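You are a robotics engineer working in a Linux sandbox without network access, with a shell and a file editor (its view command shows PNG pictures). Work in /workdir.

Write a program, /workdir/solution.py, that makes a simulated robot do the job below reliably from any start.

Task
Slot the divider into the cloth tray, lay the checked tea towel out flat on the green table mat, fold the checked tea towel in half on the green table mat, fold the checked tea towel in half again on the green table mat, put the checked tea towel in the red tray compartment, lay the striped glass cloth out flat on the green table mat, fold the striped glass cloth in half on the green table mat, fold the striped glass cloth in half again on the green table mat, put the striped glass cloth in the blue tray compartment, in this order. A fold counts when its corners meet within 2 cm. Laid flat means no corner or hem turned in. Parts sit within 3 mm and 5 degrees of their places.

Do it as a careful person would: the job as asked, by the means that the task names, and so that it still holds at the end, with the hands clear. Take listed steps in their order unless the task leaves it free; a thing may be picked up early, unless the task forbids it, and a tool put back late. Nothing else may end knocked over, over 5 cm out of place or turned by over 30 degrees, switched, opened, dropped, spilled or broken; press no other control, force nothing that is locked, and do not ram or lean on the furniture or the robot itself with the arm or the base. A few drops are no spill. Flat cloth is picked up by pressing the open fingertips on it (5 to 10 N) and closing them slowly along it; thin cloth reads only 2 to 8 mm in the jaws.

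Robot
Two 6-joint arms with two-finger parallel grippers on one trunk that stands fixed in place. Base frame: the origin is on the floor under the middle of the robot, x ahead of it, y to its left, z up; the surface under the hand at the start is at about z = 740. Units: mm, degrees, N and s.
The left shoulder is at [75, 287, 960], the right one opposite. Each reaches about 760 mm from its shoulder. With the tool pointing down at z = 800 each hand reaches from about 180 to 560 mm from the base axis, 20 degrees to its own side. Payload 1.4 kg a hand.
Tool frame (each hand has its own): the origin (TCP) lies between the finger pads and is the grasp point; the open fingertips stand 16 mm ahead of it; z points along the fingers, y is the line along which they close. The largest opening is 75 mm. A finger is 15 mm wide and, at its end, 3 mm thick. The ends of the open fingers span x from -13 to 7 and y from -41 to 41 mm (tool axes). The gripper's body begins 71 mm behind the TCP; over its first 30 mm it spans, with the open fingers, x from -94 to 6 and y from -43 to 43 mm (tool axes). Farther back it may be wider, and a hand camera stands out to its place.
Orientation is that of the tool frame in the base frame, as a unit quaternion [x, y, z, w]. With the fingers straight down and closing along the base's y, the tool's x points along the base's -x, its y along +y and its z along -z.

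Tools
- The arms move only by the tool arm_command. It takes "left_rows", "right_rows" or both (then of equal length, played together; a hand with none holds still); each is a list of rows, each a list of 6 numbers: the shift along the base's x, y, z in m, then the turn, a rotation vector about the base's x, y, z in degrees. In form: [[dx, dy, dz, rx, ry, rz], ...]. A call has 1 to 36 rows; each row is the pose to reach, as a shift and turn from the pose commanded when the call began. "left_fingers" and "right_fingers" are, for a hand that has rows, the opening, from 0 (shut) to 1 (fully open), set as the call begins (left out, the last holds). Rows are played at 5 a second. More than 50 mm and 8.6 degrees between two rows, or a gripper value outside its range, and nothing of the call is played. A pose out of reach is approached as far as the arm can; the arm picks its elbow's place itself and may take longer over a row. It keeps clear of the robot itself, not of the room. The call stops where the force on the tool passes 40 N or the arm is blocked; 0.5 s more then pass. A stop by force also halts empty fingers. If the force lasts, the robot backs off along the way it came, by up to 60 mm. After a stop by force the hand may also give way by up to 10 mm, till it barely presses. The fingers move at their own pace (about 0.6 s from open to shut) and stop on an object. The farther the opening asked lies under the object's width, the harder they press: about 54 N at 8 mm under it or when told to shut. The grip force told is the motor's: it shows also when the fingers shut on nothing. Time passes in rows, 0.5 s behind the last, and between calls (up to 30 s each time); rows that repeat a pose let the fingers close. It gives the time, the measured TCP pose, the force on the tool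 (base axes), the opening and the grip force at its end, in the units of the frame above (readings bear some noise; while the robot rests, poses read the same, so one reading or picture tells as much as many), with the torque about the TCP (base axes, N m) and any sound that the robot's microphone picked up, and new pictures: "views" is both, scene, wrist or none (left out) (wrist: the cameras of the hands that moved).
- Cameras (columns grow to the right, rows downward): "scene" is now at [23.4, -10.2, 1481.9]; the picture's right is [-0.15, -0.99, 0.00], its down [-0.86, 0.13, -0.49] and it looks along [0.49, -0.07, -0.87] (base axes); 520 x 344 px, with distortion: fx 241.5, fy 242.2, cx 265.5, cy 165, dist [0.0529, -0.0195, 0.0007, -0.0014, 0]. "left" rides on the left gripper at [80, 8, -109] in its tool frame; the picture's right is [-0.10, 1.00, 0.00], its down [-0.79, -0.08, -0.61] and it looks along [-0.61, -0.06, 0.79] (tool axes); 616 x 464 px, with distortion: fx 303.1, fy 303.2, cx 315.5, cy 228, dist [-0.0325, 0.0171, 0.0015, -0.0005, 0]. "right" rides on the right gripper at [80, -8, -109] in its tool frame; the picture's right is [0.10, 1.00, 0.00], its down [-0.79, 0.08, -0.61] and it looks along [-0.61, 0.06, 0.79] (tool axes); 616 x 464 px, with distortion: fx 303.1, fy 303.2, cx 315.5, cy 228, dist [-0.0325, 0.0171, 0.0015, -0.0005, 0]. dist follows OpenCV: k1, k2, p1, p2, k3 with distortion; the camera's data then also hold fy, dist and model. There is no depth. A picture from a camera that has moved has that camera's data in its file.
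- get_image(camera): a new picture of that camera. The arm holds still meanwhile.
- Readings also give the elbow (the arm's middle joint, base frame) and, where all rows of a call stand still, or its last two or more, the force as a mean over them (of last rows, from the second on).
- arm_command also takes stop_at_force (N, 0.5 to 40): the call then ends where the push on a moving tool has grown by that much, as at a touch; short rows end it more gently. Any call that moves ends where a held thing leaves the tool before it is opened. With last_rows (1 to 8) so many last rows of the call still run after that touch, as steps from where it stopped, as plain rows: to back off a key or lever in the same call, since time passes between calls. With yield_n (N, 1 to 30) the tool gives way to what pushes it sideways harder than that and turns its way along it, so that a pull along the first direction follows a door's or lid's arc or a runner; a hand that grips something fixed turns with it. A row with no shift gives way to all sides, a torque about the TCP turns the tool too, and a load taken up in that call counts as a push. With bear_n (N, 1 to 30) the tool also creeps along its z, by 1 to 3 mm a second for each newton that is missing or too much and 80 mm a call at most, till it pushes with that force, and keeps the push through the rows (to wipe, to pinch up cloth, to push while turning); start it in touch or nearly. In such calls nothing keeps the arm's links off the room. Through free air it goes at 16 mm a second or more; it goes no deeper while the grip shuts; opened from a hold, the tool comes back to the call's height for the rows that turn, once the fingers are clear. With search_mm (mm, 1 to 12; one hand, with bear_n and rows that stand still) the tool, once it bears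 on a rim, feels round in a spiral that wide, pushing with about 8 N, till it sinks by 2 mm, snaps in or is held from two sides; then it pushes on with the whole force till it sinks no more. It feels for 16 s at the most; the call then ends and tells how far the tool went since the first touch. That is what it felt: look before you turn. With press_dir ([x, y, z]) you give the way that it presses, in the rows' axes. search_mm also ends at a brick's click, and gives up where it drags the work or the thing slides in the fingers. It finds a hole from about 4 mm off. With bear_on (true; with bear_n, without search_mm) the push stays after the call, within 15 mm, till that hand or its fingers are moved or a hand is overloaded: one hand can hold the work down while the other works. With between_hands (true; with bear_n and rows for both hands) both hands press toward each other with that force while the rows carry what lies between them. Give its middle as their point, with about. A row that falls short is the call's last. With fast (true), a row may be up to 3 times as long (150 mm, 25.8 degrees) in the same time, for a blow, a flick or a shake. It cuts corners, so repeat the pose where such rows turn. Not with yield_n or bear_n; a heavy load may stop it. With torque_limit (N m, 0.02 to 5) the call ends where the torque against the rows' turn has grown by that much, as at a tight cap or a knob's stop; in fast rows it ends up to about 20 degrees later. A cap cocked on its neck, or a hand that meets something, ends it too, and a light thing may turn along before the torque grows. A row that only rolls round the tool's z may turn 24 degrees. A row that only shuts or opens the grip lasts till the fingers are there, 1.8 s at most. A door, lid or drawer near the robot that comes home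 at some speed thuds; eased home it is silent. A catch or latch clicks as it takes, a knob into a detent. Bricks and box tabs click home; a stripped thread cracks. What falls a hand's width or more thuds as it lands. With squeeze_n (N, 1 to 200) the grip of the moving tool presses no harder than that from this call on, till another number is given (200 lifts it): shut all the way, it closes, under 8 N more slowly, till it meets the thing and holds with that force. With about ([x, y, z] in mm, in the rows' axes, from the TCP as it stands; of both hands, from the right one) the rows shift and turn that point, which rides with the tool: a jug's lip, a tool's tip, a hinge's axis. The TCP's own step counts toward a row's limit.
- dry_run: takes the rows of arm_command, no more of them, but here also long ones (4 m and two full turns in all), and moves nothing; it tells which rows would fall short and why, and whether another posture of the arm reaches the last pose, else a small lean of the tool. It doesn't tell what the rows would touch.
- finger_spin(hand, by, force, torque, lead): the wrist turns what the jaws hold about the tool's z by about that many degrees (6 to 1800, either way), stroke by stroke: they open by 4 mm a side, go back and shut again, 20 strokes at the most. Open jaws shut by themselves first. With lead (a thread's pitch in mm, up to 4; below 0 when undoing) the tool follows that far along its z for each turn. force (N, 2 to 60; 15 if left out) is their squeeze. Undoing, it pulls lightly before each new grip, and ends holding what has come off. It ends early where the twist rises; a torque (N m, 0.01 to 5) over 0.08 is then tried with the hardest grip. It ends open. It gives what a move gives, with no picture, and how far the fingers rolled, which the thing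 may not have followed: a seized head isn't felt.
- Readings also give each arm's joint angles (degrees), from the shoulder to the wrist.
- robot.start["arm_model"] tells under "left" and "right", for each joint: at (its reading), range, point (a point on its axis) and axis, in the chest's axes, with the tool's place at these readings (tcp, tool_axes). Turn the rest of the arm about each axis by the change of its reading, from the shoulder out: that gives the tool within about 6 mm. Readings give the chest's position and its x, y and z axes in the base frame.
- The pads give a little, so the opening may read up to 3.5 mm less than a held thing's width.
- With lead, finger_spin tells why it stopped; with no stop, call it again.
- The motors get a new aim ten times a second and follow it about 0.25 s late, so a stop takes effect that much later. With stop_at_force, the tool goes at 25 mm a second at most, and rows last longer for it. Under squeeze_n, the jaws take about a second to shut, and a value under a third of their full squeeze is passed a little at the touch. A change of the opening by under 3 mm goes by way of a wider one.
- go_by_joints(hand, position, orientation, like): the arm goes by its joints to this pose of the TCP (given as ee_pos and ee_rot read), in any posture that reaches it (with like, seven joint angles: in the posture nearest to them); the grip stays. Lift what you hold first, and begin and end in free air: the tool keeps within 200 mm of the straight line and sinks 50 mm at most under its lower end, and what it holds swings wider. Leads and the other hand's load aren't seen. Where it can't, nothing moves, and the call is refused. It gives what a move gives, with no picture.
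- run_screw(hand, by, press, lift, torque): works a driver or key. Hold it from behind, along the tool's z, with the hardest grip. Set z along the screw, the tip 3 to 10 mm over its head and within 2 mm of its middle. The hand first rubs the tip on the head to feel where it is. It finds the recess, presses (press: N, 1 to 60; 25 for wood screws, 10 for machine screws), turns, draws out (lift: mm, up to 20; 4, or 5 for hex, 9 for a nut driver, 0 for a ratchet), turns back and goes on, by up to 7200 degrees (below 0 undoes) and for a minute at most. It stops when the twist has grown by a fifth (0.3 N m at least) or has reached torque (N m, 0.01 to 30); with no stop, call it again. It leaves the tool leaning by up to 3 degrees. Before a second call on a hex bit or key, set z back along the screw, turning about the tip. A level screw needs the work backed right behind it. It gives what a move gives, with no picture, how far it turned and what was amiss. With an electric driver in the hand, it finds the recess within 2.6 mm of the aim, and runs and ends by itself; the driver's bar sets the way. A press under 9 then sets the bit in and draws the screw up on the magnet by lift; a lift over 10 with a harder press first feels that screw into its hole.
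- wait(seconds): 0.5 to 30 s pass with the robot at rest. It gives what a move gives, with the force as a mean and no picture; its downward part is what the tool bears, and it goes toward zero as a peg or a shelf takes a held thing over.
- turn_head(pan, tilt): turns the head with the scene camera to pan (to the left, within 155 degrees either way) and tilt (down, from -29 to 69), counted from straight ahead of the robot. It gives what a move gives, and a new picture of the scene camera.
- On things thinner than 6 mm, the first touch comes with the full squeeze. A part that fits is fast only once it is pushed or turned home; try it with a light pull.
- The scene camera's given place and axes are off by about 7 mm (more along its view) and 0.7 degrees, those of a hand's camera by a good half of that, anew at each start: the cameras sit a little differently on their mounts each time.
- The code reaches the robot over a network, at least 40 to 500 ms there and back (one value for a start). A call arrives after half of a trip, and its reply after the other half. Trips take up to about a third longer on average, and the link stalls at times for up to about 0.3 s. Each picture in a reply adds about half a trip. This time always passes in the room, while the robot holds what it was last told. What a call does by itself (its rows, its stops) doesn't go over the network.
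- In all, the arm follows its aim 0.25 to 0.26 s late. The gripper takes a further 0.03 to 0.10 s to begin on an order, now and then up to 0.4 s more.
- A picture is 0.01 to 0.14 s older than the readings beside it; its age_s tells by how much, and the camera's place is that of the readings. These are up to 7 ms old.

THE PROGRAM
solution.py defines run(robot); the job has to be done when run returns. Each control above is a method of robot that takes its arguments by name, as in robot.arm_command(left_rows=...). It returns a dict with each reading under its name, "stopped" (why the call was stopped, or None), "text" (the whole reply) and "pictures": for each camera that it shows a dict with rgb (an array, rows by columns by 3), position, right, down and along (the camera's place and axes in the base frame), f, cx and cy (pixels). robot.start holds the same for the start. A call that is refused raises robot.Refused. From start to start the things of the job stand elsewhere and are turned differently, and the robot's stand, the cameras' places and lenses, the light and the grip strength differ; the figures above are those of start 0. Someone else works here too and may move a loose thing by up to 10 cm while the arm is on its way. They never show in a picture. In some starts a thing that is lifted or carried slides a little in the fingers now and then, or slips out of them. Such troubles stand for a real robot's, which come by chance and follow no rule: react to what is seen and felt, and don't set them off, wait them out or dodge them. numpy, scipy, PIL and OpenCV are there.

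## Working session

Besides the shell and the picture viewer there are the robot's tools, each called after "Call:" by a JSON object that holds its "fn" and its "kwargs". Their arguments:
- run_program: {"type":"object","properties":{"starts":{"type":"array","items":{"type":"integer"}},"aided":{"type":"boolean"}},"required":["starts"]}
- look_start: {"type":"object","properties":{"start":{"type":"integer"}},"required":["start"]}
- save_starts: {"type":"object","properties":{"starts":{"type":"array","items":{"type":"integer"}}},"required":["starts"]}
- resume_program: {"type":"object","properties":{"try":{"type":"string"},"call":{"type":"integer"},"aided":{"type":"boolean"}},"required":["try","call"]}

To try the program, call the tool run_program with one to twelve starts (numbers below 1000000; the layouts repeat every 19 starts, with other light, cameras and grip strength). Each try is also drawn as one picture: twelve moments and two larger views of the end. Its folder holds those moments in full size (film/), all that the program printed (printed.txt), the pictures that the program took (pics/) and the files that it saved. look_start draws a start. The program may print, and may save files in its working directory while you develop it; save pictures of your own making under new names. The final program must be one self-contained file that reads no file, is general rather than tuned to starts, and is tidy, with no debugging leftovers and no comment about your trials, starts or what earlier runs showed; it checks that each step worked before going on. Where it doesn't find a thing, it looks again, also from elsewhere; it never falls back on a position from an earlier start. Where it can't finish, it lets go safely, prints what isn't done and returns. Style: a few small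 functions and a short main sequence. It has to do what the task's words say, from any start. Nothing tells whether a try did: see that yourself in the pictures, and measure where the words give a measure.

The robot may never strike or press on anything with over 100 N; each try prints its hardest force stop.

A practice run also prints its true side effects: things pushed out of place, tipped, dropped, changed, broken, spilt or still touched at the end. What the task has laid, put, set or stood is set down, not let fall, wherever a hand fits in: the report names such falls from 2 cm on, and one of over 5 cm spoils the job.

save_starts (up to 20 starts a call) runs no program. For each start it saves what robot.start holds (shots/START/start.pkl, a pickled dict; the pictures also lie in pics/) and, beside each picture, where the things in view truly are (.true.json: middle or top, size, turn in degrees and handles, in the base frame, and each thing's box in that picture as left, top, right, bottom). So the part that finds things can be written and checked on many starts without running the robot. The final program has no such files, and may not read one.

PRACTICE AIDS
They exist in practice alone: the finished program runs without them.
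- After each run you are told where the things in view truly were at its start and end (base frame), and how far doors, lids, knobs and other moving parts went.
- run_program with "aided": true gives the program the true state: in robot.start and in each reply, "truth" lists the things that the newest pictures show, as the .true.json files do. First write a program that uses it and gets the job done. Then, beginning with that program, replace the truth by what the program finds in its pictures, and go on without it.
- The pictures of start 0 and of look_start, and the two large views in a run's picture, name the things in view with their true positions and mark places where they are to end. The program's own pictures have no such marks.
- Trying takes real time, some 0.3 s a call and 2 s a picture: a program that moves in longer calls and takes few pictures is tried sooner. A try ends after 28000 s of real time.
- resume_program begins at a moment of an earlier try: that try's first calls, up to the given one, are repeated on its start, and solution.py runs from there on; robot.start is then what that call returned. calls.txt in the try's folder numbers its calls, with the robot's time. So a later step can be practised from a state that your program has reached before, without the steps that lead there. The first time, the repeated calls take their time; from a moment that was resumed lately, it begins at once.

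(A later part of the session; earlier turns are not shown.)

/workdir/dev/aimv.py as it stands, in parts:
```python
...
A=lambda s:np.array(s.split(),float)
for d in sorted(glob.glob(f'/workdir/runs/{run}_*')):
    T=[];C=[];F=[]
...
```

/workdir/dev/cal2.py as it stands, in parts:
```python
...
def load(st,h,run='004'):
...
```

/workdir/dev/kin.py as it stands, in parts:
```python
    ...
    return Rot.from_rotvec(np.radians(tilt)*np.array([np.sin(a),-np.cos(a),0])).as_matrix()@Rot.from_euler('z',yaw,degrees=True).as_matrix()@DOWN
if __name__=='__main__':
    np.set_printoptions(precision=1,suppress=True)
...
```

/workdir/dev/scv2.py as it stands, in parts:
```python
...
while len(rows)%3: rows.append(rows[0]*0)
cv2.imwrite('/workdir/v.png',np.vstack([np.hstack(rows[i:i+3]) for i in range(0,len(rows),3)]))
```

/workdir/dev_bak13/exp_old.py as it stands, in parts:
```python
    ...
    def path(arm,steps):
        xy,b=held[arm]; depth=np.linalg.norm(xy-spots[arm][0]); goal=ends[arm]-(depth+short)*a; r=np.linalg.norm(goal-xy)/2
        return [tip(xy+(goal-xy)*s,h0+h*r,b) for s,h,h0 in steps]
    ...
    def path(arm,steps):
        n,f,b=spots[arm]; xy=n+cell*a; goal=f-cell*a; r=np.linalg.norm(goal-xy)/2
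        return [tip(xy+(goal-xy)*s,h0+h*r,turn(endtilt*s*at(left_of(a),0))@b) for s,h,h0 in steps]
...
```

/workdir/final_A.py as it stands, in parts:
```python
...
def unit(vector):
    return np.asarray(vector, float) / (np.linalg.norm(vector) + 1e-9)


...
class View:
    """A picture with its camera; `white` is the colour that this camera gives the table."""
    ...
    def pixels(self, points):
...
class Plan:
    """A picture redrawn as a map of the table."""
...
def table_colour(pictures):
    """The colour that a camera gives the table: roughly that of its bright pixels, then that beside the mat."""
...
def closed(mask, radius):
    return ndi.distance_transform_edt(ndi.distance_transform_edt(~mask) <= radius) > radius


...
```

Call:
{"fn": "run_program", "kwargs": {"starts": [302,303,304,305,306,307,308,309,310,311,312,313]}}

```text
start 302: the program ran to its end; ended at 605 s after 313 calls; force stops 0; side effects: none; picture: runs/092_start302/film.png
truly, at the start (base frame, mm): cloth tray middle [505.0, -430.0, 760.0], turned -90.0 degrees; tray divider middle [423.0, -266.0, 766.0], turned -1.0 degrees; checked tea towel middle [607.0, 301.0, 754.0]; green table mat top [575.0, -30.0, 741.0], turned -90.0 degrees; red tray compartment top [603.0, -430.0, 746.0], turned -90.0 degrees; striped glass cloth middle [397.0, 305.0, 750.0]; blue tray compartment top [407.0, -430.0, 746.0], turned -90.0 degrees; lemon curd jar middle [385.0, -660.0, 766.0], turned -90.0 degrees; plum jam jar middle [375.0, -755.0, 766.0], turned -90.0 degrees; shortbread box middle [505.0, -660.0, 756.0], turned 3.0 degrees; fudge box middle [490.0, -750.0, 755.0], turned -4.0 degrees; brown carton left bottom flap middle [400.0, -905.0, 748.0], turned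 to 0.0 degrees (shut 90.0, open 0.0)
truly, at the end (base frame, mm): cloth tray middle [505.0, -430.0, 760.0], turned -90.0 degrees; tray divider middle [505.0, -429.0, 772.0], turned -90.0 degrees; checked tea towel middle [447.0, -40.0, 744.0]; green table mat top [575.0, -30.0, 741.0], turned -90.0 degrees; red tray compartment top [603.0, -430.0, 746.0], turned -90.0 degrees; striped glass cloth middle [400.0, 137.0, 753.0]; blue tray compartment top [407.0, -430.0, 746.0], turned -90.0 degrees; lemon curd jar middle [385.0, -660.0, 766.0], turned -90.0 degrees; plum jam jar middle [375.0, -755.0, 766.0], turned -90.0 degrees; shortbread box middle [505.0, -660.0, 756.0], turned 3.0 degrees; fudge box middle [490.0, -750.0, 755.0], turned -4.0 degrees
truly, parts that move: brown carton left bottom flap turns from 90 (shut) to 0 (open) degrees: 0 at the start, 0 to 0 on the way, 0 at the end
fold_at_edge: a corner has slipped
Not done: the checked tea towel, the striped glass cloth (it would not fold).

start 303: the program ran to its end; ended at 563 s after 333 calls; force stops 0; side effects: none; picture: runs/092_start303/film.png
truly, at the start (base frame, mm): cloth tray middle [505.0, -430.0, 760.0], turned -90.0 degrees; tray divider middle [538.0, -266.0, 766.0], turned -1.0 degrees; checked tea towel middle [607.0, 301.0, 754.0]; green table mat top [575.0, -30.0, 741.0], turned -90.0 degrees; red tray compartment top [603.0, -430.0, 746.0], turned -90.0 degrees; striped glass cloth middle [398.0, 305.0, 750.0]; blue tray compartment top [407.0, -430.0, 746.0], turned -90.0 degrees; lemon curd jar middle [385.0, -660.0, 766.0], turned -90.0 degrees; plum jam jar middle [375.0, -755.0, 766.0], turned -90.0 degrees; shortbread box middle [505.0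, -660.0, 756.0], turned 3.0 degrees; fudge box middle [490.0, -750.0, 755.0], turned -4.0 degrees
truly, at the end (base frame, mm): cloth tray middle [505.0, -430.0, 760.0], turned -90.0 degrees; tray divider middle [505.0, -429.0, 772.0], turned -90.0 degrees; checked tea towel middle [599.0, -426.0, 752.0]; green table mat top [575.0, -30.0, 741.0], turned -90.0 degrees; red tray compartment top [603.0, -430.0, 746.0], turned -90.0 degrees; striped glass cloth middle [400.0, -425.0, 751.0]; blue tray compartment top [407.0, -430.0, 746.0], turned -90.0 degrees; lemon curd jar middle [385.0, -660.0, 766.0], turned -90.0 degrees; plum jam jar middle [375.0, -755.0, 766.0], turned -90.0 degrees; shortbread box middle [505.0, -660.0, 756.0], turned 3.0 degrees; fudge box middle [490.0, -750.0, 755.0], turned -4.0 degrees
truly, parts that move: brown carton left top flap turns from 90 (shut) to 0 (open) degrees: 0 at the start, 0 to 0 on the way, 0 at the end; brown carton left wall turns from 90 (shut) to 0 (open) degrees: 2 at the start, 2 to 2 on the way, 2 at the end

start 304: the program ran to its end; ended at 685 s after 353 calls; force stops 0; side effects: none; picture: runs/092_start304/film.png
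truly, at the start (base frame, mm): cloth tray middle [504.0, -420.0, 760.0], turned -90.0 degrees; tray divider middle [436.0, -261.0, 766.0], turned 0.0 degrees; checked tea towel middle [607.0, 301.0, 754.0]; green table mat top [575.0, -30.0, 741.0], turned -90.0 degrees; red tray compartment top [602.0, -421.0, 746.0], turned -90.0 degrees; striped glass cloth middle [397.0, 305.0, 750.0]; blue tray compartment top [406.0, -420.0, 746.0], turned -90.0 degrees
truly, at the end (base frame, mm): cloth tray middle [504.0, -420.0, 760.0], turned -90.0 degrees; tray divider middle [504.0, -420.0, 772.0], turned -90.0 degrees; checked tea towel middle [609.0, -418.0, 753.0]; green table mat top [575.0, -30.0, 741.0], turned -90.0 degrees; red tray compartment top [602.0, -421.0, 746.0], turned -90.0 degrees; striped glass cloth middle [399.0, -429.0, 752.0]; blue tray compartment top [406.0, -420.0, 746.0], turned -90.0 degrees; lemon curd jar middle [385.0, -660.0, 766.0], turned -90.0 degrees; plum jam jar middle [375.0, -755.0, 766.0], turned -90.0 degrees; shortbread box middle [505.0, -660.0, 756.0], turned 3.0 degrees; fudge box middle [490.0, -750.0, 755.0], turned -4.0 degrees
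truly, parts that move: brown carton left top flap turns from 90 (shut) to 0 (open) degrees: 0 at the start, 0 to 0 on the way, 0 at the end; brown carton left wall turns from 90 (shut) to 0 (open) degrees: 2 at the start, 2 to 2 on the way, 2 at the end

start 305: the program ran to its end; ended at 663 s after 377 calls; force stops 0; side effects: none; picture: runs/092_start305/film.png
truly, at the start (base frame, mm): cloth tray middle [502.0, -422.0, 760.0], turned -91.0 degrees; tray divider middle [465.0, -266.0, 766.0], turned -2.0 degrees; checked tea towel middle [607.0, 301.0, 754.0]; green table mat top [575.0, -30.0, 741.0], turned -90.0 degrees; red tray compartment top [600.0, -423.0, 746.0], turned -91.0 degrees; striped glass cloth middle [397.0, 305.0, 750.0]; blue tray compartment top [404.0, -420.0, 746.0], turned -91.0 degrees; lemon curd jar middle [385.0, -660.0, 766.0], turned -90.0 degrees; plum jam jar middle [375.0, -755.0, 766.0], turned -90.0 degrees; shortbread box middle [505.0, -660.0, 756.0], turned 3.0 degrees
truly, at the end (base frame, mm): cloth tray middle [502.0, -421.0, 760.0], turned -91.0 degrees; tray divider middle [502.0, -421.0, 772.0], turned -91.0 degrees; checked tea towel middle [599.0, -419.0, 751.0]; green table mat top [575.0, -30.0, 741.0], turned -90.0 degrees; red tray compartment top [600.0, -423.0, 746.0], turned -91.0 degrees; striped glass cloth middle [397.0, -422.0, 751.0]; blue tray compartment top [404.0, -420.0, 746.0], turned -91.0 degrees; lemon curd jar middle [385.0, -660.0, 766.0], turned -90.0 degrees; plum jam jar middle [375.0, -755.0, 766.0], turned -90.0 degrees; shortbread box middle [505.0, -660.0, 756.0], turned 3.0 degrees; fudge box middle [490.0, -750.0, 755.0], turned -4.0 degrees
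truly, parts that move: brown carton left top flap turns from 90 (shut) to 0 (open) degrees: 0 at the start, 0 to 0 on the way, 0 at the end; brown carton left wall turns from 90 (shut) to 0 (open) degrees: 2 at the start, 2 to 2 on the way, 2 at the end
insert_divider: the divider does not go down

start 306: the program ran to its end; ended at 594 s after 353 calls; force stops 0; side effects: none; picture: runs/092_start306/film.png
truly, at the start (base frame, mm): cloth tray middle [505.0, -430.0, 760.0], turned -90.0 degrees; tray divider middle [456.0, -264.0, 766.0], turned 2.0 degrees; checked tea towel middle [607.0, 301.0, 754.0]; green table mat top [575.0, -30.0, 741.0], turned -90.0 degrees; red tray compartment top [603.0, -430.0, 746.0], turned -90.0 degrees; striped glass cloth middle [398.0, 305.0, 750.0]; blue tray compartment top [407.0, -430.0, 746.0], turned -90.0 degrees; lemon curd jar middle [385.0, -660.0, 766.0], turned -90.0 degrees; plum jam jar middle [375.0, -755.0, 766.0], turned -90.0 degrees; shortbread box middle [505.0, -660.0, 756.0], turned 3.0 degrees; fudge box middle [490.0, -750.0, 755.0], turned -4.0 degrees
truly, at the end (base frame, mm): cloth tray middle [505.0, -430.0, 760.0], turned -90.0 degrees; tray divider middle [505.0, -429.0, 772.0], turned -90.0 degrees; checked tea towel middle [603.0, -425.0, 751.0]; green table mat top [575.0, -30.0, 741.0], turned -90.0 degrees; red tray compartment top [603.0, -430.0, 746.0], turned -90.0 degrees; striped glass cloth middle [405.0, -431.0, 752.0]; blue tray compartment top [407.0, -430.0, 746.0], turned -90.0 degrees; lemon curd jar middle [385.0, -660.0, 766.0], turned -90.0 degrees; plum jam jar middle [375.0, -755.0, 766.0], turned -90.0 degrees; shortbread box middle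 [505.0, -660.0, 756.0], turned 3.0 degrees; fudge box middle [490.0, -750.0, 755.0], turned -4.0 degrees
truly, parts that move: brown carton left top flap turns from 90 (shut) to 0 (open) degrees: 0 at the start, 0 to 0 on the way, 0 at the end; brown carton left wall turns from 90 (shut) to 0 (open) degrees: 2 at the start, 2 to 2 on the way, 2 at the end; brown carton front top flap turns from 90 (shut) to 0 (open) degrees: 0 at the start, 0 to 0 on the way, 0 at the end

start 307: the program ran to its end; ended at 643 s after 352 calls; force stops 0; side effects: none; picture: runs/092_start307/film.png
truly, at the start (base frame, mm): cloth tray middle [505.0, -430.0, 760.0], turned -90.0 degrees; tray divider middle [501.0, -266.0, 766.0], turned -2.0 degrees; checked tea towel middle [607.0, 301.0, 754.0]; green table mat top [575.0, -30.0, 741.0], turned -90.0 degrees; red tray compartment top [603.0, -430.0, 746.0], turned -90.0 degrees; striped glass cloth middle [397.0, 305.0, 750.0]; blue tray compartment top [407.0, -430.0, 746.0], turned -90.0 degrees; lemon curd jar middle [385.0, -660.0, 766.0], turned -90.0 degrees; plum jam jar middle [375.0, -755.0, 766.0], turned -90.0 degrees; shortbread box middle [505.0, -660.0, 756.0], turned 3.0 degrees; fudge box middle [490.0, -750.0, 755.0], turned -4.0 degrees; brown carton left bottom flap middle [400.0, -905.0, 748.0], turned to 0.0 degrees (shut 90.0, open 0.0)
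truly, at the end (base frame, mm): cloth tray middle [505.0, -430.0, 760.0], turned -90.0 degrees; tray divider middle [505.0, -429.0, 772.0], turned -90.0 degrees; checked tea towel middle [605.0, -440.0, 751.0]; green table mat top [575.0, -30.0, 741.0], turned -90.0 degrees; red tray compartment top [603.0, -430.0, 746.0], turned -90.0 degrees; striped glass cloth middle [406.0, -425.0, 751.0]; blue tray compartment top [407.0, -430.0, 746.0], turned -90.0 degrees; lemon curd jar middle [385.0, -660.0, 766.0], turned -90.0 degrees; plum jam jar middle [375.0, -755.0, 766.0], turned -90.0 degrees; shortbread box middle [505.0, -660.0, 756.0], turned 3.0 degrees; fudge box middle [490.0, -750.0, 755.0], turned -4.0 degrees
truly, parts that move: brown carton left bottom flap turns from 90 (shut) to 0 (open) degrees: 0 at the start, 0 to 0 on the way, 0 at the end; brown carton left top flap turns from 90 (shut) to 0 (open) degrees: 0 at the start, 0 to 0 on the way, 0 at the end; brown carton left wall turns from 90 (shut) to 0 (open) degrees: 2 at the start, 2 to 2 on the way, 2 at the end

start 308: the program ran to its end; ended at 734 s after 357 calls; force stops 0; side effects: none; picture: runs/092_start308/film.png
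truly, at the start (base frame, mm): cloth tray middle [499.0, -427.0, 760.0], turned -89.0 degrees; tray divider middle [570.0, -261.0, 766.0], turned -1.0 degrees; checked tea towel middle [607.0, 301.0, 754.0]; green table mat top [575.0, -30.0, 741.0], turned -90.0 degrees; red tray compartment top [597.0, -425.0, 746.0], turned -89.0 degrees; striped glass cloth middle [397.0, 305.0, 750.0]; blue tray compartment top [401.0, -428.0, 746.0], turned -89.0 degrees; lemon curd jar middle [385.0, -660.0, 766.0], turned -90.0 degrees; plum jam jar middle [375.0, -755.0, 766.0], turned -90.0 degrees; shortbread box middle [505.0, -660.0, 756.0], turned 3.0 degrees; fudge box middle [490.0, -750.0, 755.0], turned -4.0 degrees
truly, at the end (base frame, mm): cloth tray middle [499.0, -426.0, 760.0], turned -89.0 degrees; tray divider middle [499.0, -426.0, 772.0], turned -89.0 degrees; checked tea towel middle [591.0, -430.0, 752.0]; green table mat top [575.0, -30.0, 741.0], turned -90.0 degrees; red tray compartment top [597.0, -425.0, 746.0], turned -89.0 degrees; striped glass cloth middle [395.0, -430.0, 751.0]; blue tray compartment top [401.0, -428.0, 746.0], turned -89.0 degrees; lemon curd jar middle [385.0, -660.0, 766.0], turned -90.0 degrees; plum jam jar middle [375.0, -755.0, 766.0], turned -90.0 degrees; shortbread box middle [505.0, -660.0, 756.0], turned 3.0 degrees; fudge box middle [490.0, -750.0, 755.0], turned -4.0 degrees
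truly, parts that move: brown carton left top flap turns from 90 (shut) to 0 (open) degrees: 0 at the start, 0 to 0 on the way, 0 at the end; brown carton left wall turns from 90 (shut) to 0 (open) degrees: 2 at the start, 2 to 2 on the way, 2 at the end; brown carton front top flap turns from 90 (shut) to 0 (open) degrees: 0 at the start, 0 to 0 on the way, 0 at the end

start 309: the program ran to its end; ended at 693 s after 346 calls; force stops 0; side effects: none; picture: runs/092_start309/film.png
truly, at the start (base frame, mm): cloth tray middle [537.0, -426.0, 760.0], turned -89.0 degrees; tray divider middle [466.0, -266.0, 766.0], turned -1.0 degrees; checked tea towel middle [607.0, 301.0, 754.0]; green table mat top [575.0, -30.0, 741.0], turned -90.0 degrees; red tray compartment top [635.0, -424.0, 746.0], turned -89.0 degrees; striped glass cloth middle [398.0, 305.0, 750.0]; blue tray compartment top [439.0, -429.0, 746.0], turned -89.0 degrees; lemon curd jar middle [385.0, -660.0, 766.0], turned -90.0 degrees; plum jam jar middle [375.0, -755.0, 766.0], turned -90.0 degrees; shortbread box middle [505.0, -660.0, 756.0], turned 3.0 degrees; fudge box middle [490.0, -750.0, 755.0], turned -4.0 degrees
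truly, at the end (base frame, mm): cloth tray middle [537.0, -426.0, 760.0], turned -89.0 degrees; tray divider middle [536.0, -426.0, 772.0], turned -89.0 degrees; checked tea towel middle [629.0, -428.0, 752.0]; green table mat top [575.0, -30.0, 741.0], turned -90.0 degrees; red tray compartment top [635.0, -424.0, 746.0], turned -89.0 degrees; striped glass cloth middle [442.0, -433.0, 752.0]; blue tray compartment top [439.0, -428.0, 746.0], turned -89.0 degrees; lemon curd jar middle [385.0, -660.0, 766.0], turned -90.0 degrees; plum jam jar middle [375.0, -755.0, 766.0], turned -90.0 degrees; shortbread box middle [505.0, -660.0, 756.0], turned 3.0 degrees; fudge box middle [490.0, -750.0, 755.0], turned -4.0 degrees
truly, parts that move: brown carton left top flap turns from 90 (shut) to 0 (open) degrees: 0 at the start, 0 to 0 on the way, 0 at the end; brown carton left wall turns from 90 (shut) to 0 (open) degrees: 2 at the start, 2 to 2 on the way, 2 at the end

start 310: the program ran to its end; ended at 671 s after 354 calls; force stops 0; side effects: none; picture: runs/092_start310/film.png
truly, at the start (base frame, mm): cloth tray middle [505.0, -422.0, 760.0], turned -91.0 degrees; tray divider middle [475.0, -267.0, 766.0], turned 0.0 degrees; checked tea towel middle [607.0, 301.0, 754.0]; green table mat top [575.0, -30.0, 741.0], turned -90.0 degrees; red tray compartment top [603.0, -424.0, 746.0], turned -91.0 degrees; striped glass cloth middle [398.0, 305.0, 750.0]; blue tray compartment top [407.0, -419.0, 746.0], turned -91.0 degrees; lemon curd jar middle [385.0, -660.0, 766.0], turned -90.0 degrees; plum jam jar middle [375.0, -755.0, 766.0], turned -90.0 degrees; shortbread box middle [505.0, -660.0, 756.0], turned 3.0 degrees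; fudge box middle [490.0, -750.0, 755.0], turned -4.0 degrees; brown carton left bottom flap middle [400.0, -905.0, 748.0], turned to 0.0 degrees (shut 90.0, open 0.0)
truly, at the end (base frame, mm): cloth tray middle [505.0, -422.0, 760.0], turned -91.0 degrees; tray divider middle [505.0, -421.0, 772.0], turned -92.0 degrees; checked tea towel middle [606.0, -425.0, 752.0]; green table mat top [575.0, -30.0, 741.0], turned -90.0 degrees; red tray compartment top [603.0, -424.0, 746.0], turned -91.0 degrees; striped glass cloth middle [399.0, -421.0, 753.0]; blue tray compartment top [407.0, -419.0, 746.0], turned -91.0 degrees; lemon curd jar middle [385.0, -660.0, 766.0], turned -90.0 degrees; plum jam jar middle [375.0, -755.0, 766.0], turned -90.0 degrees; shortbread box middle [505.0, -660.0, 756.0], turned 3.0 degrees; fudge box middle [490.0, -750.0, 755.0], turned -4.0 degrees
truly, parts that move: brown carton left bottom flap turns from 90 (shut) to 0 (open) degrees: 0 at the start, 0 to 0 on the way, 0 at the end; brown carton left top flap turns from 90 (shut) to 0 (open) degrees: 0 at the start, 0 to 0 on the way, 0 at the end; brown carton left wall turns from 90 (shut) to 0 (open) degrees: 2 at the start, 2 to 2 on the way, 2 at the end; brown carton front top flap turns from 90 (shut) to 0 (open) degrees: 0 at the start, 0 to 0 on the way, 0 at the end
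draw_in: the fingers catch only some of the layers

start 311: the program ran to its end; ended at 602 s after 361 calls; force stops 0; side effects: none; picture: runs/092_start311/film.png
truly, at the start (base frame, mm): cloth tray middle [523.0, -425.0, 760.0], turned -89.0 degrees; tray divider middle [465.0, -271.0, 766.0], turned 2.0 degrees; checked tea towel middle [607.0, 301.0, 754.0]; green table mat top [575.0, -30.0, 741.0], turned -90.0 degrees; red tray compartment top [621.0, -424.0, 746.0], turned -89.0 degrees; striped glass cloth middle [398.0, 305.0, 750.0]; blue tray compartment top [425.0, -426.0, 746.0], turned -89.0 degrees; lemon curd jar middle [385.0, -660.0, 766.0], turned -90.0 degrees; plum jam jar middle [375.0, -755.0, 766.0], turned -90.0 degrees; shortbread box middle [505.0, -660.0, 756.0], turned 3.0 degrees; fudge box middle [490.0, -750.0, 755.0], turned -4.0 degrees
truly, at the end (base frame, mm): cloth tray middle [523.0, -425.0, 760.0], turned -89.0 degrees; tray divider middle [523.0, -424.0, 772.0], turned -89.0 degrees; checked tea towel middle [628.0, -430.0, 751.0]; green table mat top [575.0, -30.0, 741.0], turned -90.0 degrees; red tray compartment top [621.0, -424.0, 746.0], turned -89.0 degrees; striped glass cloth middle [421.0, -431.0, 751.0]; blue tray compartment top [425.0, -426.0, 746.0], turned -89.0 degrees; lemon curd jar middle [385.0, -660.0, 766.0], turned -90.0 degrees; plum jam jar middle [375.0, -755.0, 766.0], turned -90.0 degrees; shortbread box middle [505.0, -660.0, 756.0], turned 3.0 degrees; fudge box middle [490.0, -750.0, 755.0], turned -4.0 degrees
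truly, parts that move: brown carton left top flap turns from 90 (shut) to 0 (open) degrees: 0 at the start, 0 to 0 on the way, 0 at the end; brown carton left wall turns from 90 (shut) to 0 (open) degrees: 2 at the start, 2 to 2 on the way, 2 at the end

start 312: the program ran to its end; ended at 735 s after 375 calls; force stops 0; side effects: none; picture: runs/092_start312/film.png
truly, at the start (base frame, mm): cloth tray middle [573.0, -420.0, 760.0], turned -90.0 degrees; tray divider middle [467.0, -271.0, 766.0], turned 0.0 degrees; checked tea towel middle [607.0, 301.0, 754.0]; green table mat top [575.0, -30.0, 741.0], turned -90.0 degrees; red tray compartment top [671.0, -420.0, 746.0], turned -90.0 degrees; striped glass cloth middle [398.0, 305.0, 750.0]; blue tray compartment top [475.0, -421.0, 746.0], turned -90.0 degrees; lemon curd jar middle [385.0, -660.0, 766.0], turned -90.0 degrees; plum jam jar middle [375.0, -755.0, 766.0], turned -90.0 degrees; shortbread box middle [505.0, -660.0, 756.0], turned 3.0 degrees; fudge box middle [490.0, -750.0, 755.0], turned -4.0 degrees
truly, at the end (base frame, mm): cloth tray middle [573.0, -421.0, 760.0], turned -90.0 degrees; tray divider middle [573.0, -420.0, 772.0], turned -90.0 degrees; checked tea towel middle [673.0, -423.0, 752.0]; green table mat top [575.0, -30.0, 741.0], turned -90.0 degrees; red tray compartment top [671.0, -420.0, 746.0], turned -90.0 degrees; striped glass cloth middle [478.0, -421.0, 751.0]; blue tray compartment top [475.0, -421.0, 746.0], turned -90.0 degrees; lemon curd jar middle [385.0, -660.0, 766.0], turned -90.0 degrees; plum jam jar middle [375.0, -755.0, 766.0], turned -90.0 degrees; shortbread box middle [505.0, -660.0, 756.0], turned 3.0 degrees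; fudge box middle [490.0, -750.0, 755.0], turned -4.0 degrees
truly, parts that move: brown carton left top flap turns from 90 (shut) to 0 (open) degrees: 0 at the start, 0 to 0 on the way, 0 at the end; brown carton left wall turns from 90 (shut) to 0 (open) degrees: 2 at the start, 2 to 2 on the way, 2 at the end; brown carton left bottom flap turns from 90 (shut) to 0 (open) degrees: 0 at the start, 0 to 0 on the way, 0 at the end

start 313: the program ran to its end; ended at 532 s after 317 calls; force stops 0; side effects: none; picture: runs/092_start313/film.png
truly, at the start (base frame, mm): cloth tray middle [559.0, -421.0, 760.0], turned -90.0 degrees; tray divider middle [475.0, -267.0, 766.0], turned 0.0 degrees; checked tea towel middle [607.0, 301.0, 754.0]; green table mat top [575.0, -30.0, 741.0], turned -90.0 degrees; red tray compartment top [657.0, -421.0, 746.0], turned -90.0 degrees; striped glass cloth middle [397.0, 305.0, 750.0]; blue tray compartment top [461.0, -422.0, 746.0], turned -90.0 degrees; lemon curd jar middle [385.0, -660.0, 766.0], turned -90.0 degrees; plum jam jar middle [375.0, -755.0, 766.0], turned -90.0 degrees; shortbread box middle [505.0, -660.0, 756.0], turned 3.0 degrees
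truly, at the end (base frame, mm): cloth tray middle [559.0, -421.0, 760.0], turned -90.0 degrees; tray divider middle [559.0, -422.0, 772.0], turned -90.0 degrees; checked tea towel middle [660.0, -426.0, 751.0]; green table mat top [575.0, -30.0, 741.0], turned -90.0 degrees; red tray compartment top [657.0, -421.0, 746.0], turned -90.0 degrees; striped glass cloth middle [466.0, -420.0, 751.0]; blue tray compartment top [461.0, -422.0, 746.0], turned -90.0 degrees; lemon curd jar middle [385.0, -660.0, 766.0], turned -90.0 degrees; plum jam jar middle [375.0, -755.0, 766.0], turned -90.0 degrees; shortbread box middle [505.0, -660.0, 756.0], turned 3.0 degrees; fudge box middle [490.0, -750.0, 755.0], turned -4.0 degrees
truly, parts that move: brown carton left top flap turns from 90 (shut) to 0 (open) degrees: 0 at the start, 0 to 0 on the way, 0 at the end; brown carton left wall turns from 90 (shut) to 0 (open) degrees: 2 at the start, 2 to 2 on the way, 2 at the end
```

```bash
cd /workdir && ls runs/092_start303/pics | tr '\n' ' '; cat runs/092_start303/pics/$(ls runs/092_start303/pics | grep left.json | tail -1); sed -n 150,160p runs/092_start303/calls.txt | cut -c1-200; ls -l --time-style=full-iso runs/092_start*/printed.txt | cut -c30-; ls -l --time-style=full-iso runs/092_start303/pics | tail -3
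```

```text
000_left.json 000_left.png 000_right.json 000_right.png 000_scene.json 000_scene.png 002_scene.json 002_scene.png 005_left.json 005_left.png 009_left.json 009_left.png 012_left.json 012_left.png 015_left.json 015_left.png 019_left.json 019_left.png 022_left.json 022_left.png 026_left.json 026_left.png 029_left.json 029_left.png 034_right.json 034_right.png 038_right.json 038_right.png 041_right.json 041_right.png 044_right.json 044_right.png 048_right.json 048_right.png 051_right.json 051_right.png 055_right.json 055_right.png 058_right.json 058_right.png 063_right.json 063_right.png 066_scene.json 066_scene.png 067_scene.json 067_scene.png 069_right.json 069_right.png 071_right.json 071_right.png 079_right.json 079_right.png 093_right.json 093_right.png 096_scene.json 096_scene.png 108_scene.json 108_scene.png 117_scene.json 117_scene.png 125_scene.json 125_scene.png 133_scene.json 133_scene.png 141_scene.json 141_scene.png 149_scene.json 149_scene.png 164_left.json 164_left.png 165_right.json 165_right.png 173_scene.json 173_scene.png 175_left.json 175_left.png 184_scene.json 184_scene.png 191_scene.json 191_scene.png 205_scene.json 205_scene.png 207_left.json 207_left.png 208_right.json 208_right.png 216_scene.json 216_scene.png 218_left.json 218_left.png 221_scene.json 221_scene.png 228_scene.json 228_scene.png 246_right.json 246_right.png 248_scene.json 248_scene.png 250_scene.json 250_scene.png 257_scene.json 257_scene.png 264_scene.json 264_scene.png 271_scene.json 271_scene.png 285_left.json 285_left.png 286_right.json 286_right.png 294_scene.json 294_scene.png 296_left.json 296_left.png 304_scene.json 304_scene.png 311_scene.json 311_scene.png 324_scene.json 324_scene.png 326_left.json 326_left.png 327_right.json 327_right.png 334_scene.json 334_scene.png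 336_left.json 336_left.png 339_scene.json 339_scene.png 346_scene.json 346_scene.png 363_right.json 363_right.png 365_scene.json 365_scene.png {"position": [324.1, -25.4, 1007.9], "right": [0.0533, 0.9976, -0.0459], "down": [0.6748, -0.002, 0.738], "along": [0.7361, -0.0703, -0.6732], "f": 303.1, "cx": 315.5, "cy": 228.0, "fy": 303.2, "dist": [-0.0325, 0.0171, 0.0015, -0.0005, 0], "model": "radial", "age_s": 0.039}150 245.4 s arm_command
151 246.6 s arm_command
152 248.0 s arm_command
153 252.5 s arm_command
154 254.3 s arm_command
155 258.5 s arm_command
156 258.6 s get_image
157 261.9 s arm_command
158 263.1 s arm_command
159 264.3 s arm_command
160 266.1 s arm_command
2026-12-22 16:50:34.833738418 +0000 runs/092_start302/printed.txt
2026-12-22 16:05:48.546965804 +0000 runs/092_start303/printed.txt
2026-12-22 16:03:39.463070947 +0000 runs/092_start304/printed.txt
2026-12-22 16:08:34.736712568 +0000 runs/092_start305/printed.txt
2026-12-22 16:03:39.247934570 +0000 runs/092_start306/printed.txt
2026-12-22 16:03:36.071549579 +0000 runs/092_start307/printed.txt
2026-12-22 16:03:39.146961075 +0000 runs/092_start308/printed.txt
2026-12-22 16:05:50.177816666 +0000 runs/092_start309/printed.txt
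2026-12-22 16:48:02.548904955 +0000 runs/092_start310/printed.txt
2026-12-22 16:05:47.912558551 +0000 runs/092_start311/printed.txt
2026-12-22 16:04:41.740192355 +0000 runs/092_start312/printed.txt
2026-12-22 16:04:40.121749212 +0000 runs/092_start313/printed.txt
-rw-r--r-- 1 agent agent 349186 1970-01-01 00:00:00.000000000 +0000 363_right.png
-rw-r--r-- 1 agent agent    269 1970-01-01 00:00:00.000000000 +0000 365_scene.json
-rw-r--r-- 1 agent agent 225492 1970-01-01 00:00:00.000000000 +0000 365_scene.png
```

```bash
cd /workdir && grep -n "class View" -A22 dev/p1_core.py && grep -n "def table_colour" -A10 dev/p1_core.py && cat > dev/fin.py <<'EOF'
import sys,glob,json,re,os,cv2,numpy as np
sys.path.insert(0,'/workdir'); 
from final_A import *
def pic(f):
    d=json.load(open(f[:-4]+'.json')); d['rgb']=cv2.imread(f)[...,::-1].copy(); return d
def top(v,z,res,box):
    X,Y=np.meshgrid(np.arange(box[1],box[0],-res),np.arange(box[3],box[2],-res),indexing='ij')
    uv=v.pixels(np.c_[X.ravel(),Y.ravel(),np.full(X.size,z)]).reshape(*X.shape,2).astype(np.float32)
    return cv2.remap(v.rgb,uv[...,0],uv[...,1],cv2.INTER_CUBIC)
def looks(d):
    out={'left':[],'right':[]}; fs=sorted(glob.glob(d+'/pics/*.png'))
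    for side in out:
        own=[f for f in fs if side in f.split('/')[-1]]; w=table_colour([pic(f) for f in own[:1]])
        for f in own[1:]:
            j=json.load(open(f[:-4]+'.json')); k=fs.index(f)
            if k>26 and j['right'][1]<-.9 and 'scene' in fs[k-1] and k+1<len(fs) and 'scene' in fs[k+1]: out[side].append(View(pic(f),np.full(3,190.)))
    return out
def corners(v):
    p=Plan(v,744,1.,(300,650,-220,200)); r=p.rgb.astype(float)
    own=(r[...,0]>1.5*r[...,1])&(r[...,0]>70)|(r[...,2]>1.6*r[...,0])&(r[...,2]>70)
    m=closed(ndi.binary_opening(own,iterations=2),30); l,n=ndi.label(m); m=l==1+np.bincount(l[l>0]-1).argmax()
    P=p.places[m]; return P[(P@[1,1]).argmax()],P[(P@[1,-1]).argmax()],P.mean(0)
def lab(im,t,res):
    im=np.ascontiguousarray(im); cv2.putText(im,t,(2,14),0,.5,(255,255,0),1); cv2.line(im,(5,22),(5+int(20/res),22),(255,255,0),1); return im
def grid(ims,cols):
    h=max(i.shape[0] for i in ims); w=max(i.shape[1] for i in ims); M=np.zeros((h*((len(ims)+cols-1)//cols),w*cols,3),np.uint8)
    for k,i in enumerate(ims): M[k//cols*h:k//cols*h+i.shape[0],k%cols*w:k%cols*w+i.shape[1]]=i
    return M
if __name__=='__main__':
    run,cloth=sys.argv[1],int(sys.argv[2]); res=.33; cols=[]
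    for d in sorted(glob.glob(f'/workdir/runs/{run}_*')):
        L=looks(d); n=d[-3:]; ims=[]; print(n,len(L['left']),len(L['right']),end='; ')
        def cut(v,c,t,z=744): c=c.round(); ims.append(lab(top(v,z,res,(c[0]-40,c[0]+45,c[1]-45,c[1]+45)),n+t,res))
        try:
            v=L['left'][2*cloth]; a,b,_=corners(v); cut(v,a,' half L'); cut(v,b-[0,10],' half R')
            v=L['left'][2*cloth+1]; cut(v,corners(v)[0],' quarter',746)
            v=L['right'][cloth]; t=np.array(v.place)+300*v.axes@unit([0,-.33,1]); cut(v,t[:2]-[25,43]+([58,85],[52,58])[cloth],' tray',752)
        except IndexError: pass
        while len(ims)<4: ims.append(np.zeros((258,273,3),np.uint8))
        cols.append(grid(ims,1))
    cv2.imwrite('/workdir/v.png',grid(cols,6)[...,::-1])
EOF
python3 dev/fin.py 092 0
```

```text
98:class View:
99-    """A picture with its camera; `white` is the colour that this camera gives the table."""
100-
101-    def __init__(self, picture, white=WHITE):
102-        self.rgb = np.clip(np.asarray(picture["rgb"]) * (WHITE / white), 0, 255).astype(np.uint8)
103-        self.place = np.array(picture["position"], float)
104-        self.axes = Rotation.from_matrix(np.array([picture[k] for k in ("right", "down", "along")]).T).as_matrix()
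105-        self.lens = np.array([[picture["f"], 0, picture["cx"]],
106-                              [0, picture.get("fy", picture["f"]), picture["cy"]], [0, 0, 1.0]])
107-        self.dist = np.array(picture.get("dist", np.zeros(5)), float)
108-
109-    def rays(self, pixels):
110-        pixels = np.asarray(pixels, float).reshape(-1, 1, 2)
111-        flat = (cv2.undistortPoints(pixels, self.lens, self.dist) if len(pixels) else pixels).reshape(-1, 2)
112-        return np.c_[flat, np.ones(len(flat))]
113-
114-    def ground(self, pixels, z):
115-        """Where the pixels' rays meet the level z."""
116-        rays = self.rays(pixels) @ self.axes.T
117-        return (self.place + rays * ((z - self.place[2]) / np.minimum(rays[:, 2:], -1e-3)))[:, :2]
118-
119-    def pixels(self, points):
120-        local = (np.asarray(points, float).reshape(-1, 3) - self.place) @ self.axes
239:def table_colour(pictures):
240-    """The colour that a camera gives the table: roughly that of its bright pixels, then that beside the mat."""
241-    colours = np.vstack([np.asarray(picture["rgb"], float)[::4, ::4].reshape(-1, 3) for picture in pictures])
242-    low, high = np.percentile(colours.min(1), [85, 97])
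243-    rough = np.median(colours[(colours.min(1) >= low) & (colours.min(1) <= high)], axis=0)
244-    beside = np.vstack([mat_border(View(picture, rough))[2] for picture in pictures])
245-    return rough / WHITE * np.percentile(beside, 60, axis=0) if len(beside) > 50 else rough
246-
247-
248-def finger_points(rgb, guesses):
249-    """The points of the two dark fingers near the guessed pixels."""
302 0 0; 303 0 0; 304 0 0; 305 0 0; 306 0 0; 307 0 0; 308 0 0; 309 0 0; 310 0 0; 311 0 0; 312 0 0; 313 0 0; 
```

View /workdir/v.png

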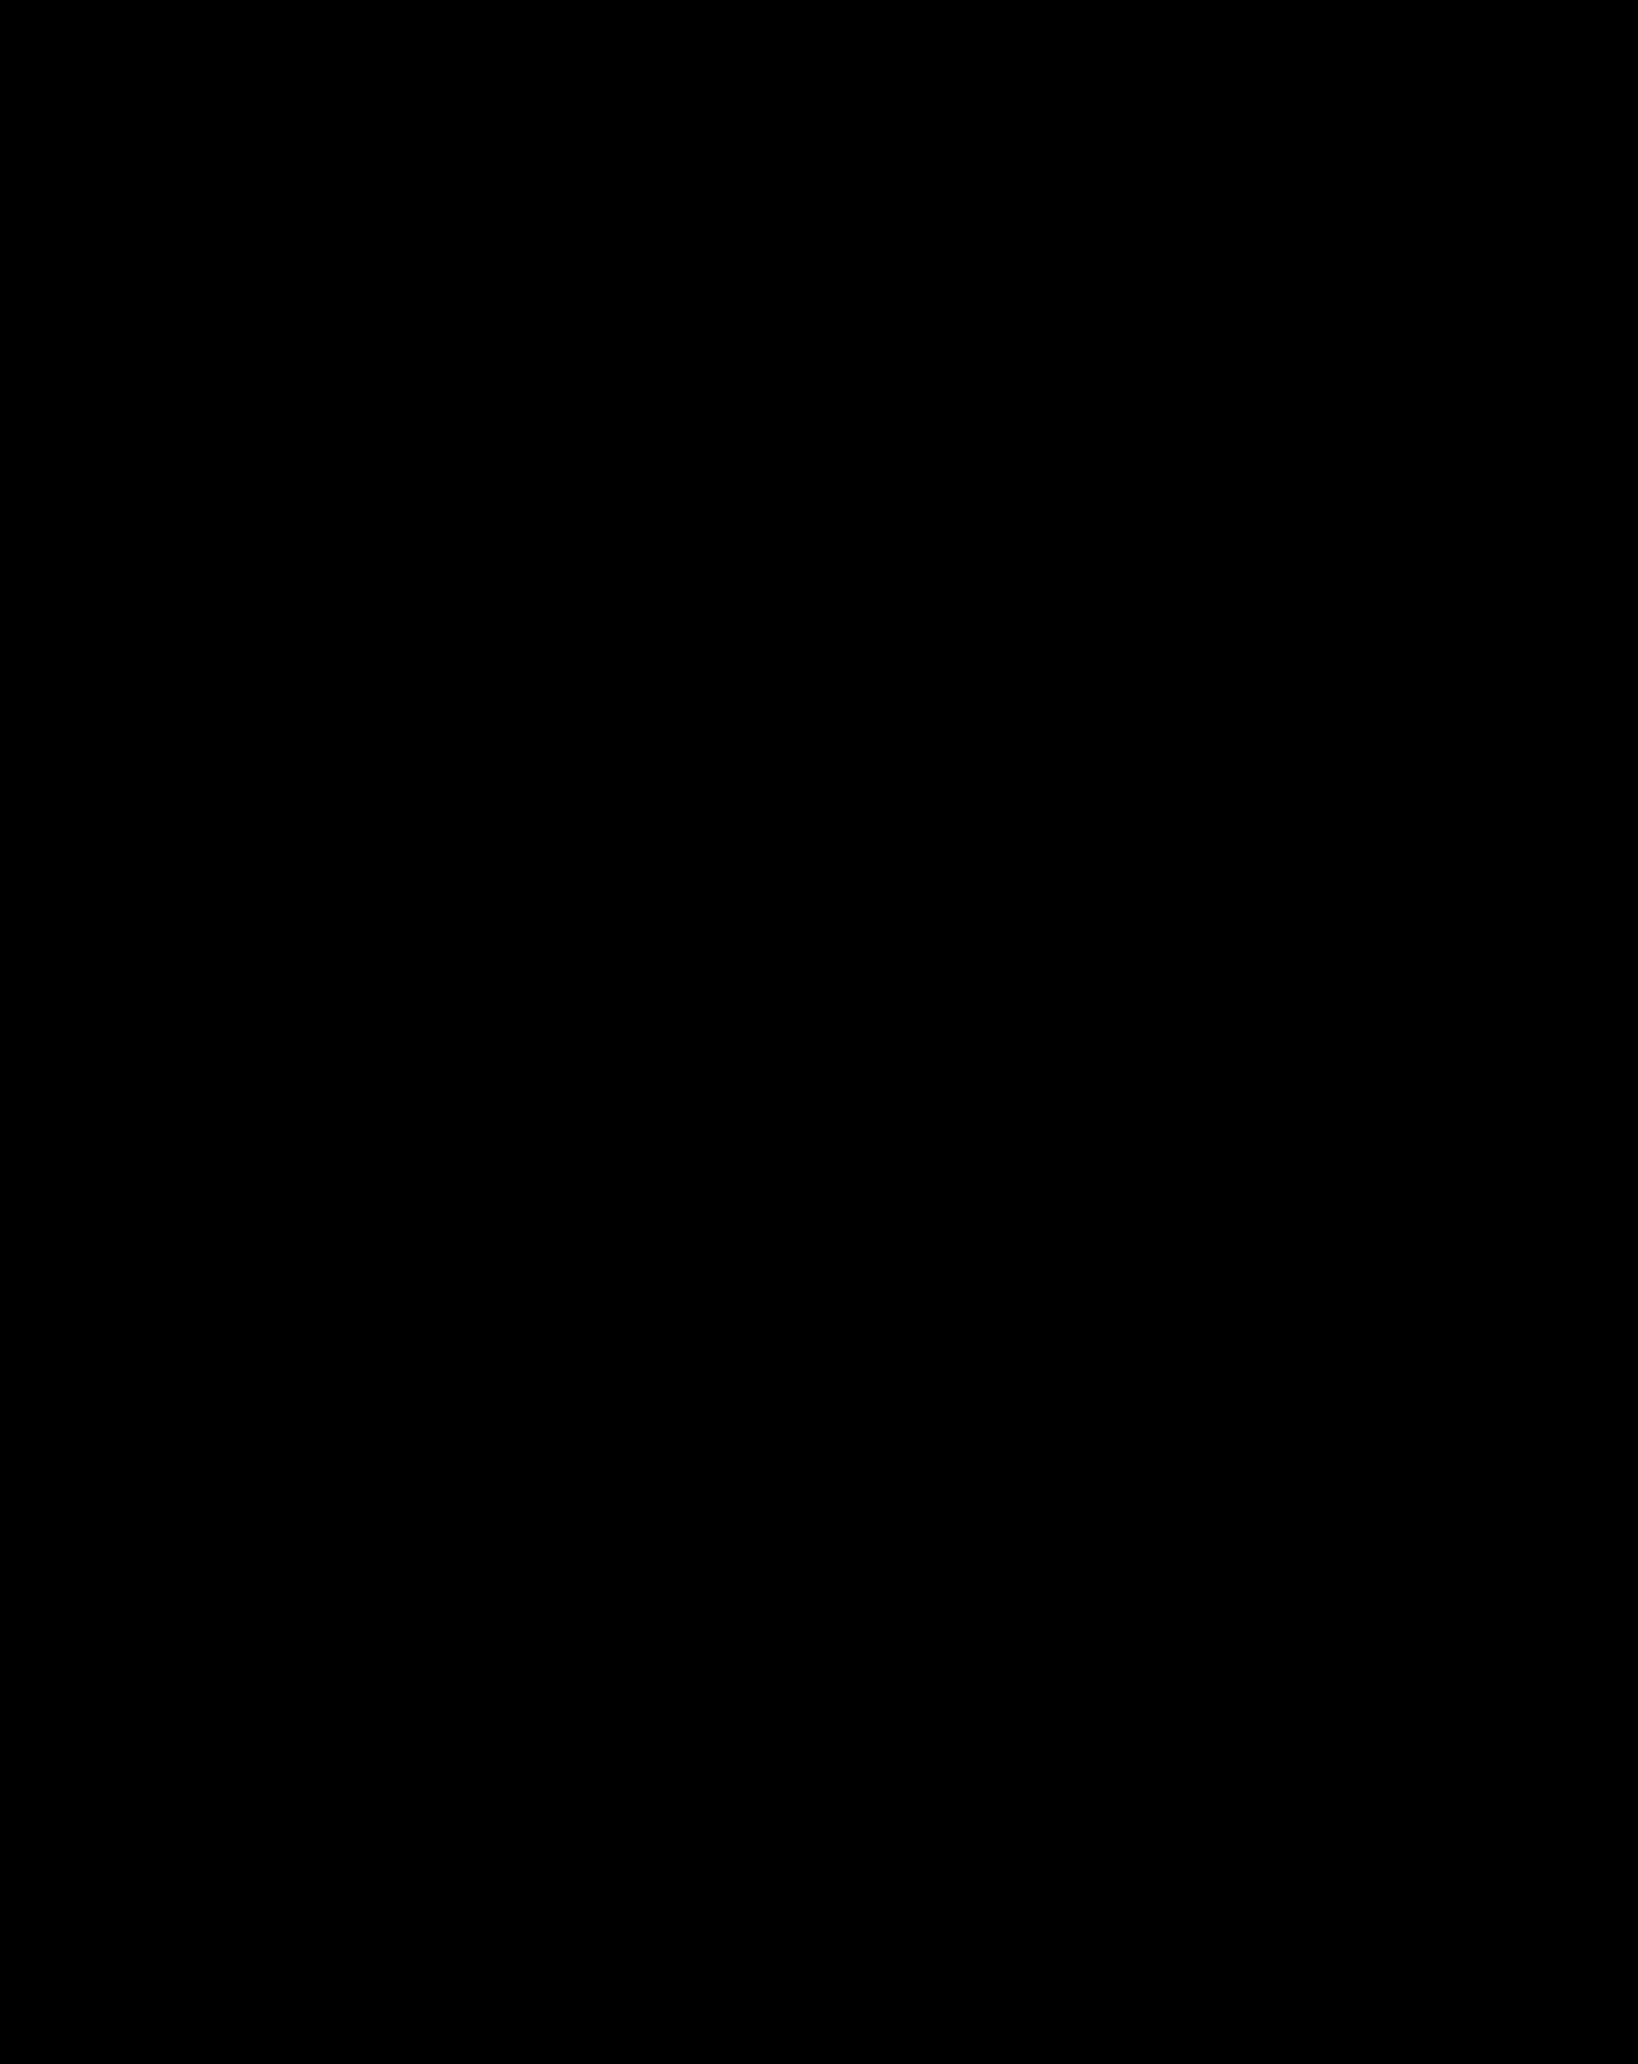

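```bash
cd /workdir && sed -i "s/j\['right'\]\[1\]<-.9/j['right'][1]>.9 and j['position'][2]>940/" dev/fin.py && python3 dev/fin.py 092 0
```

```text
302 0 0; 303 4 2; 304 4 2; 305 4 2; 306 4 2; 307 4 2; 308 4 2; 309 4 2; 310 4 2; 311 4 2; 312 4 1; 313 4 2; 
```

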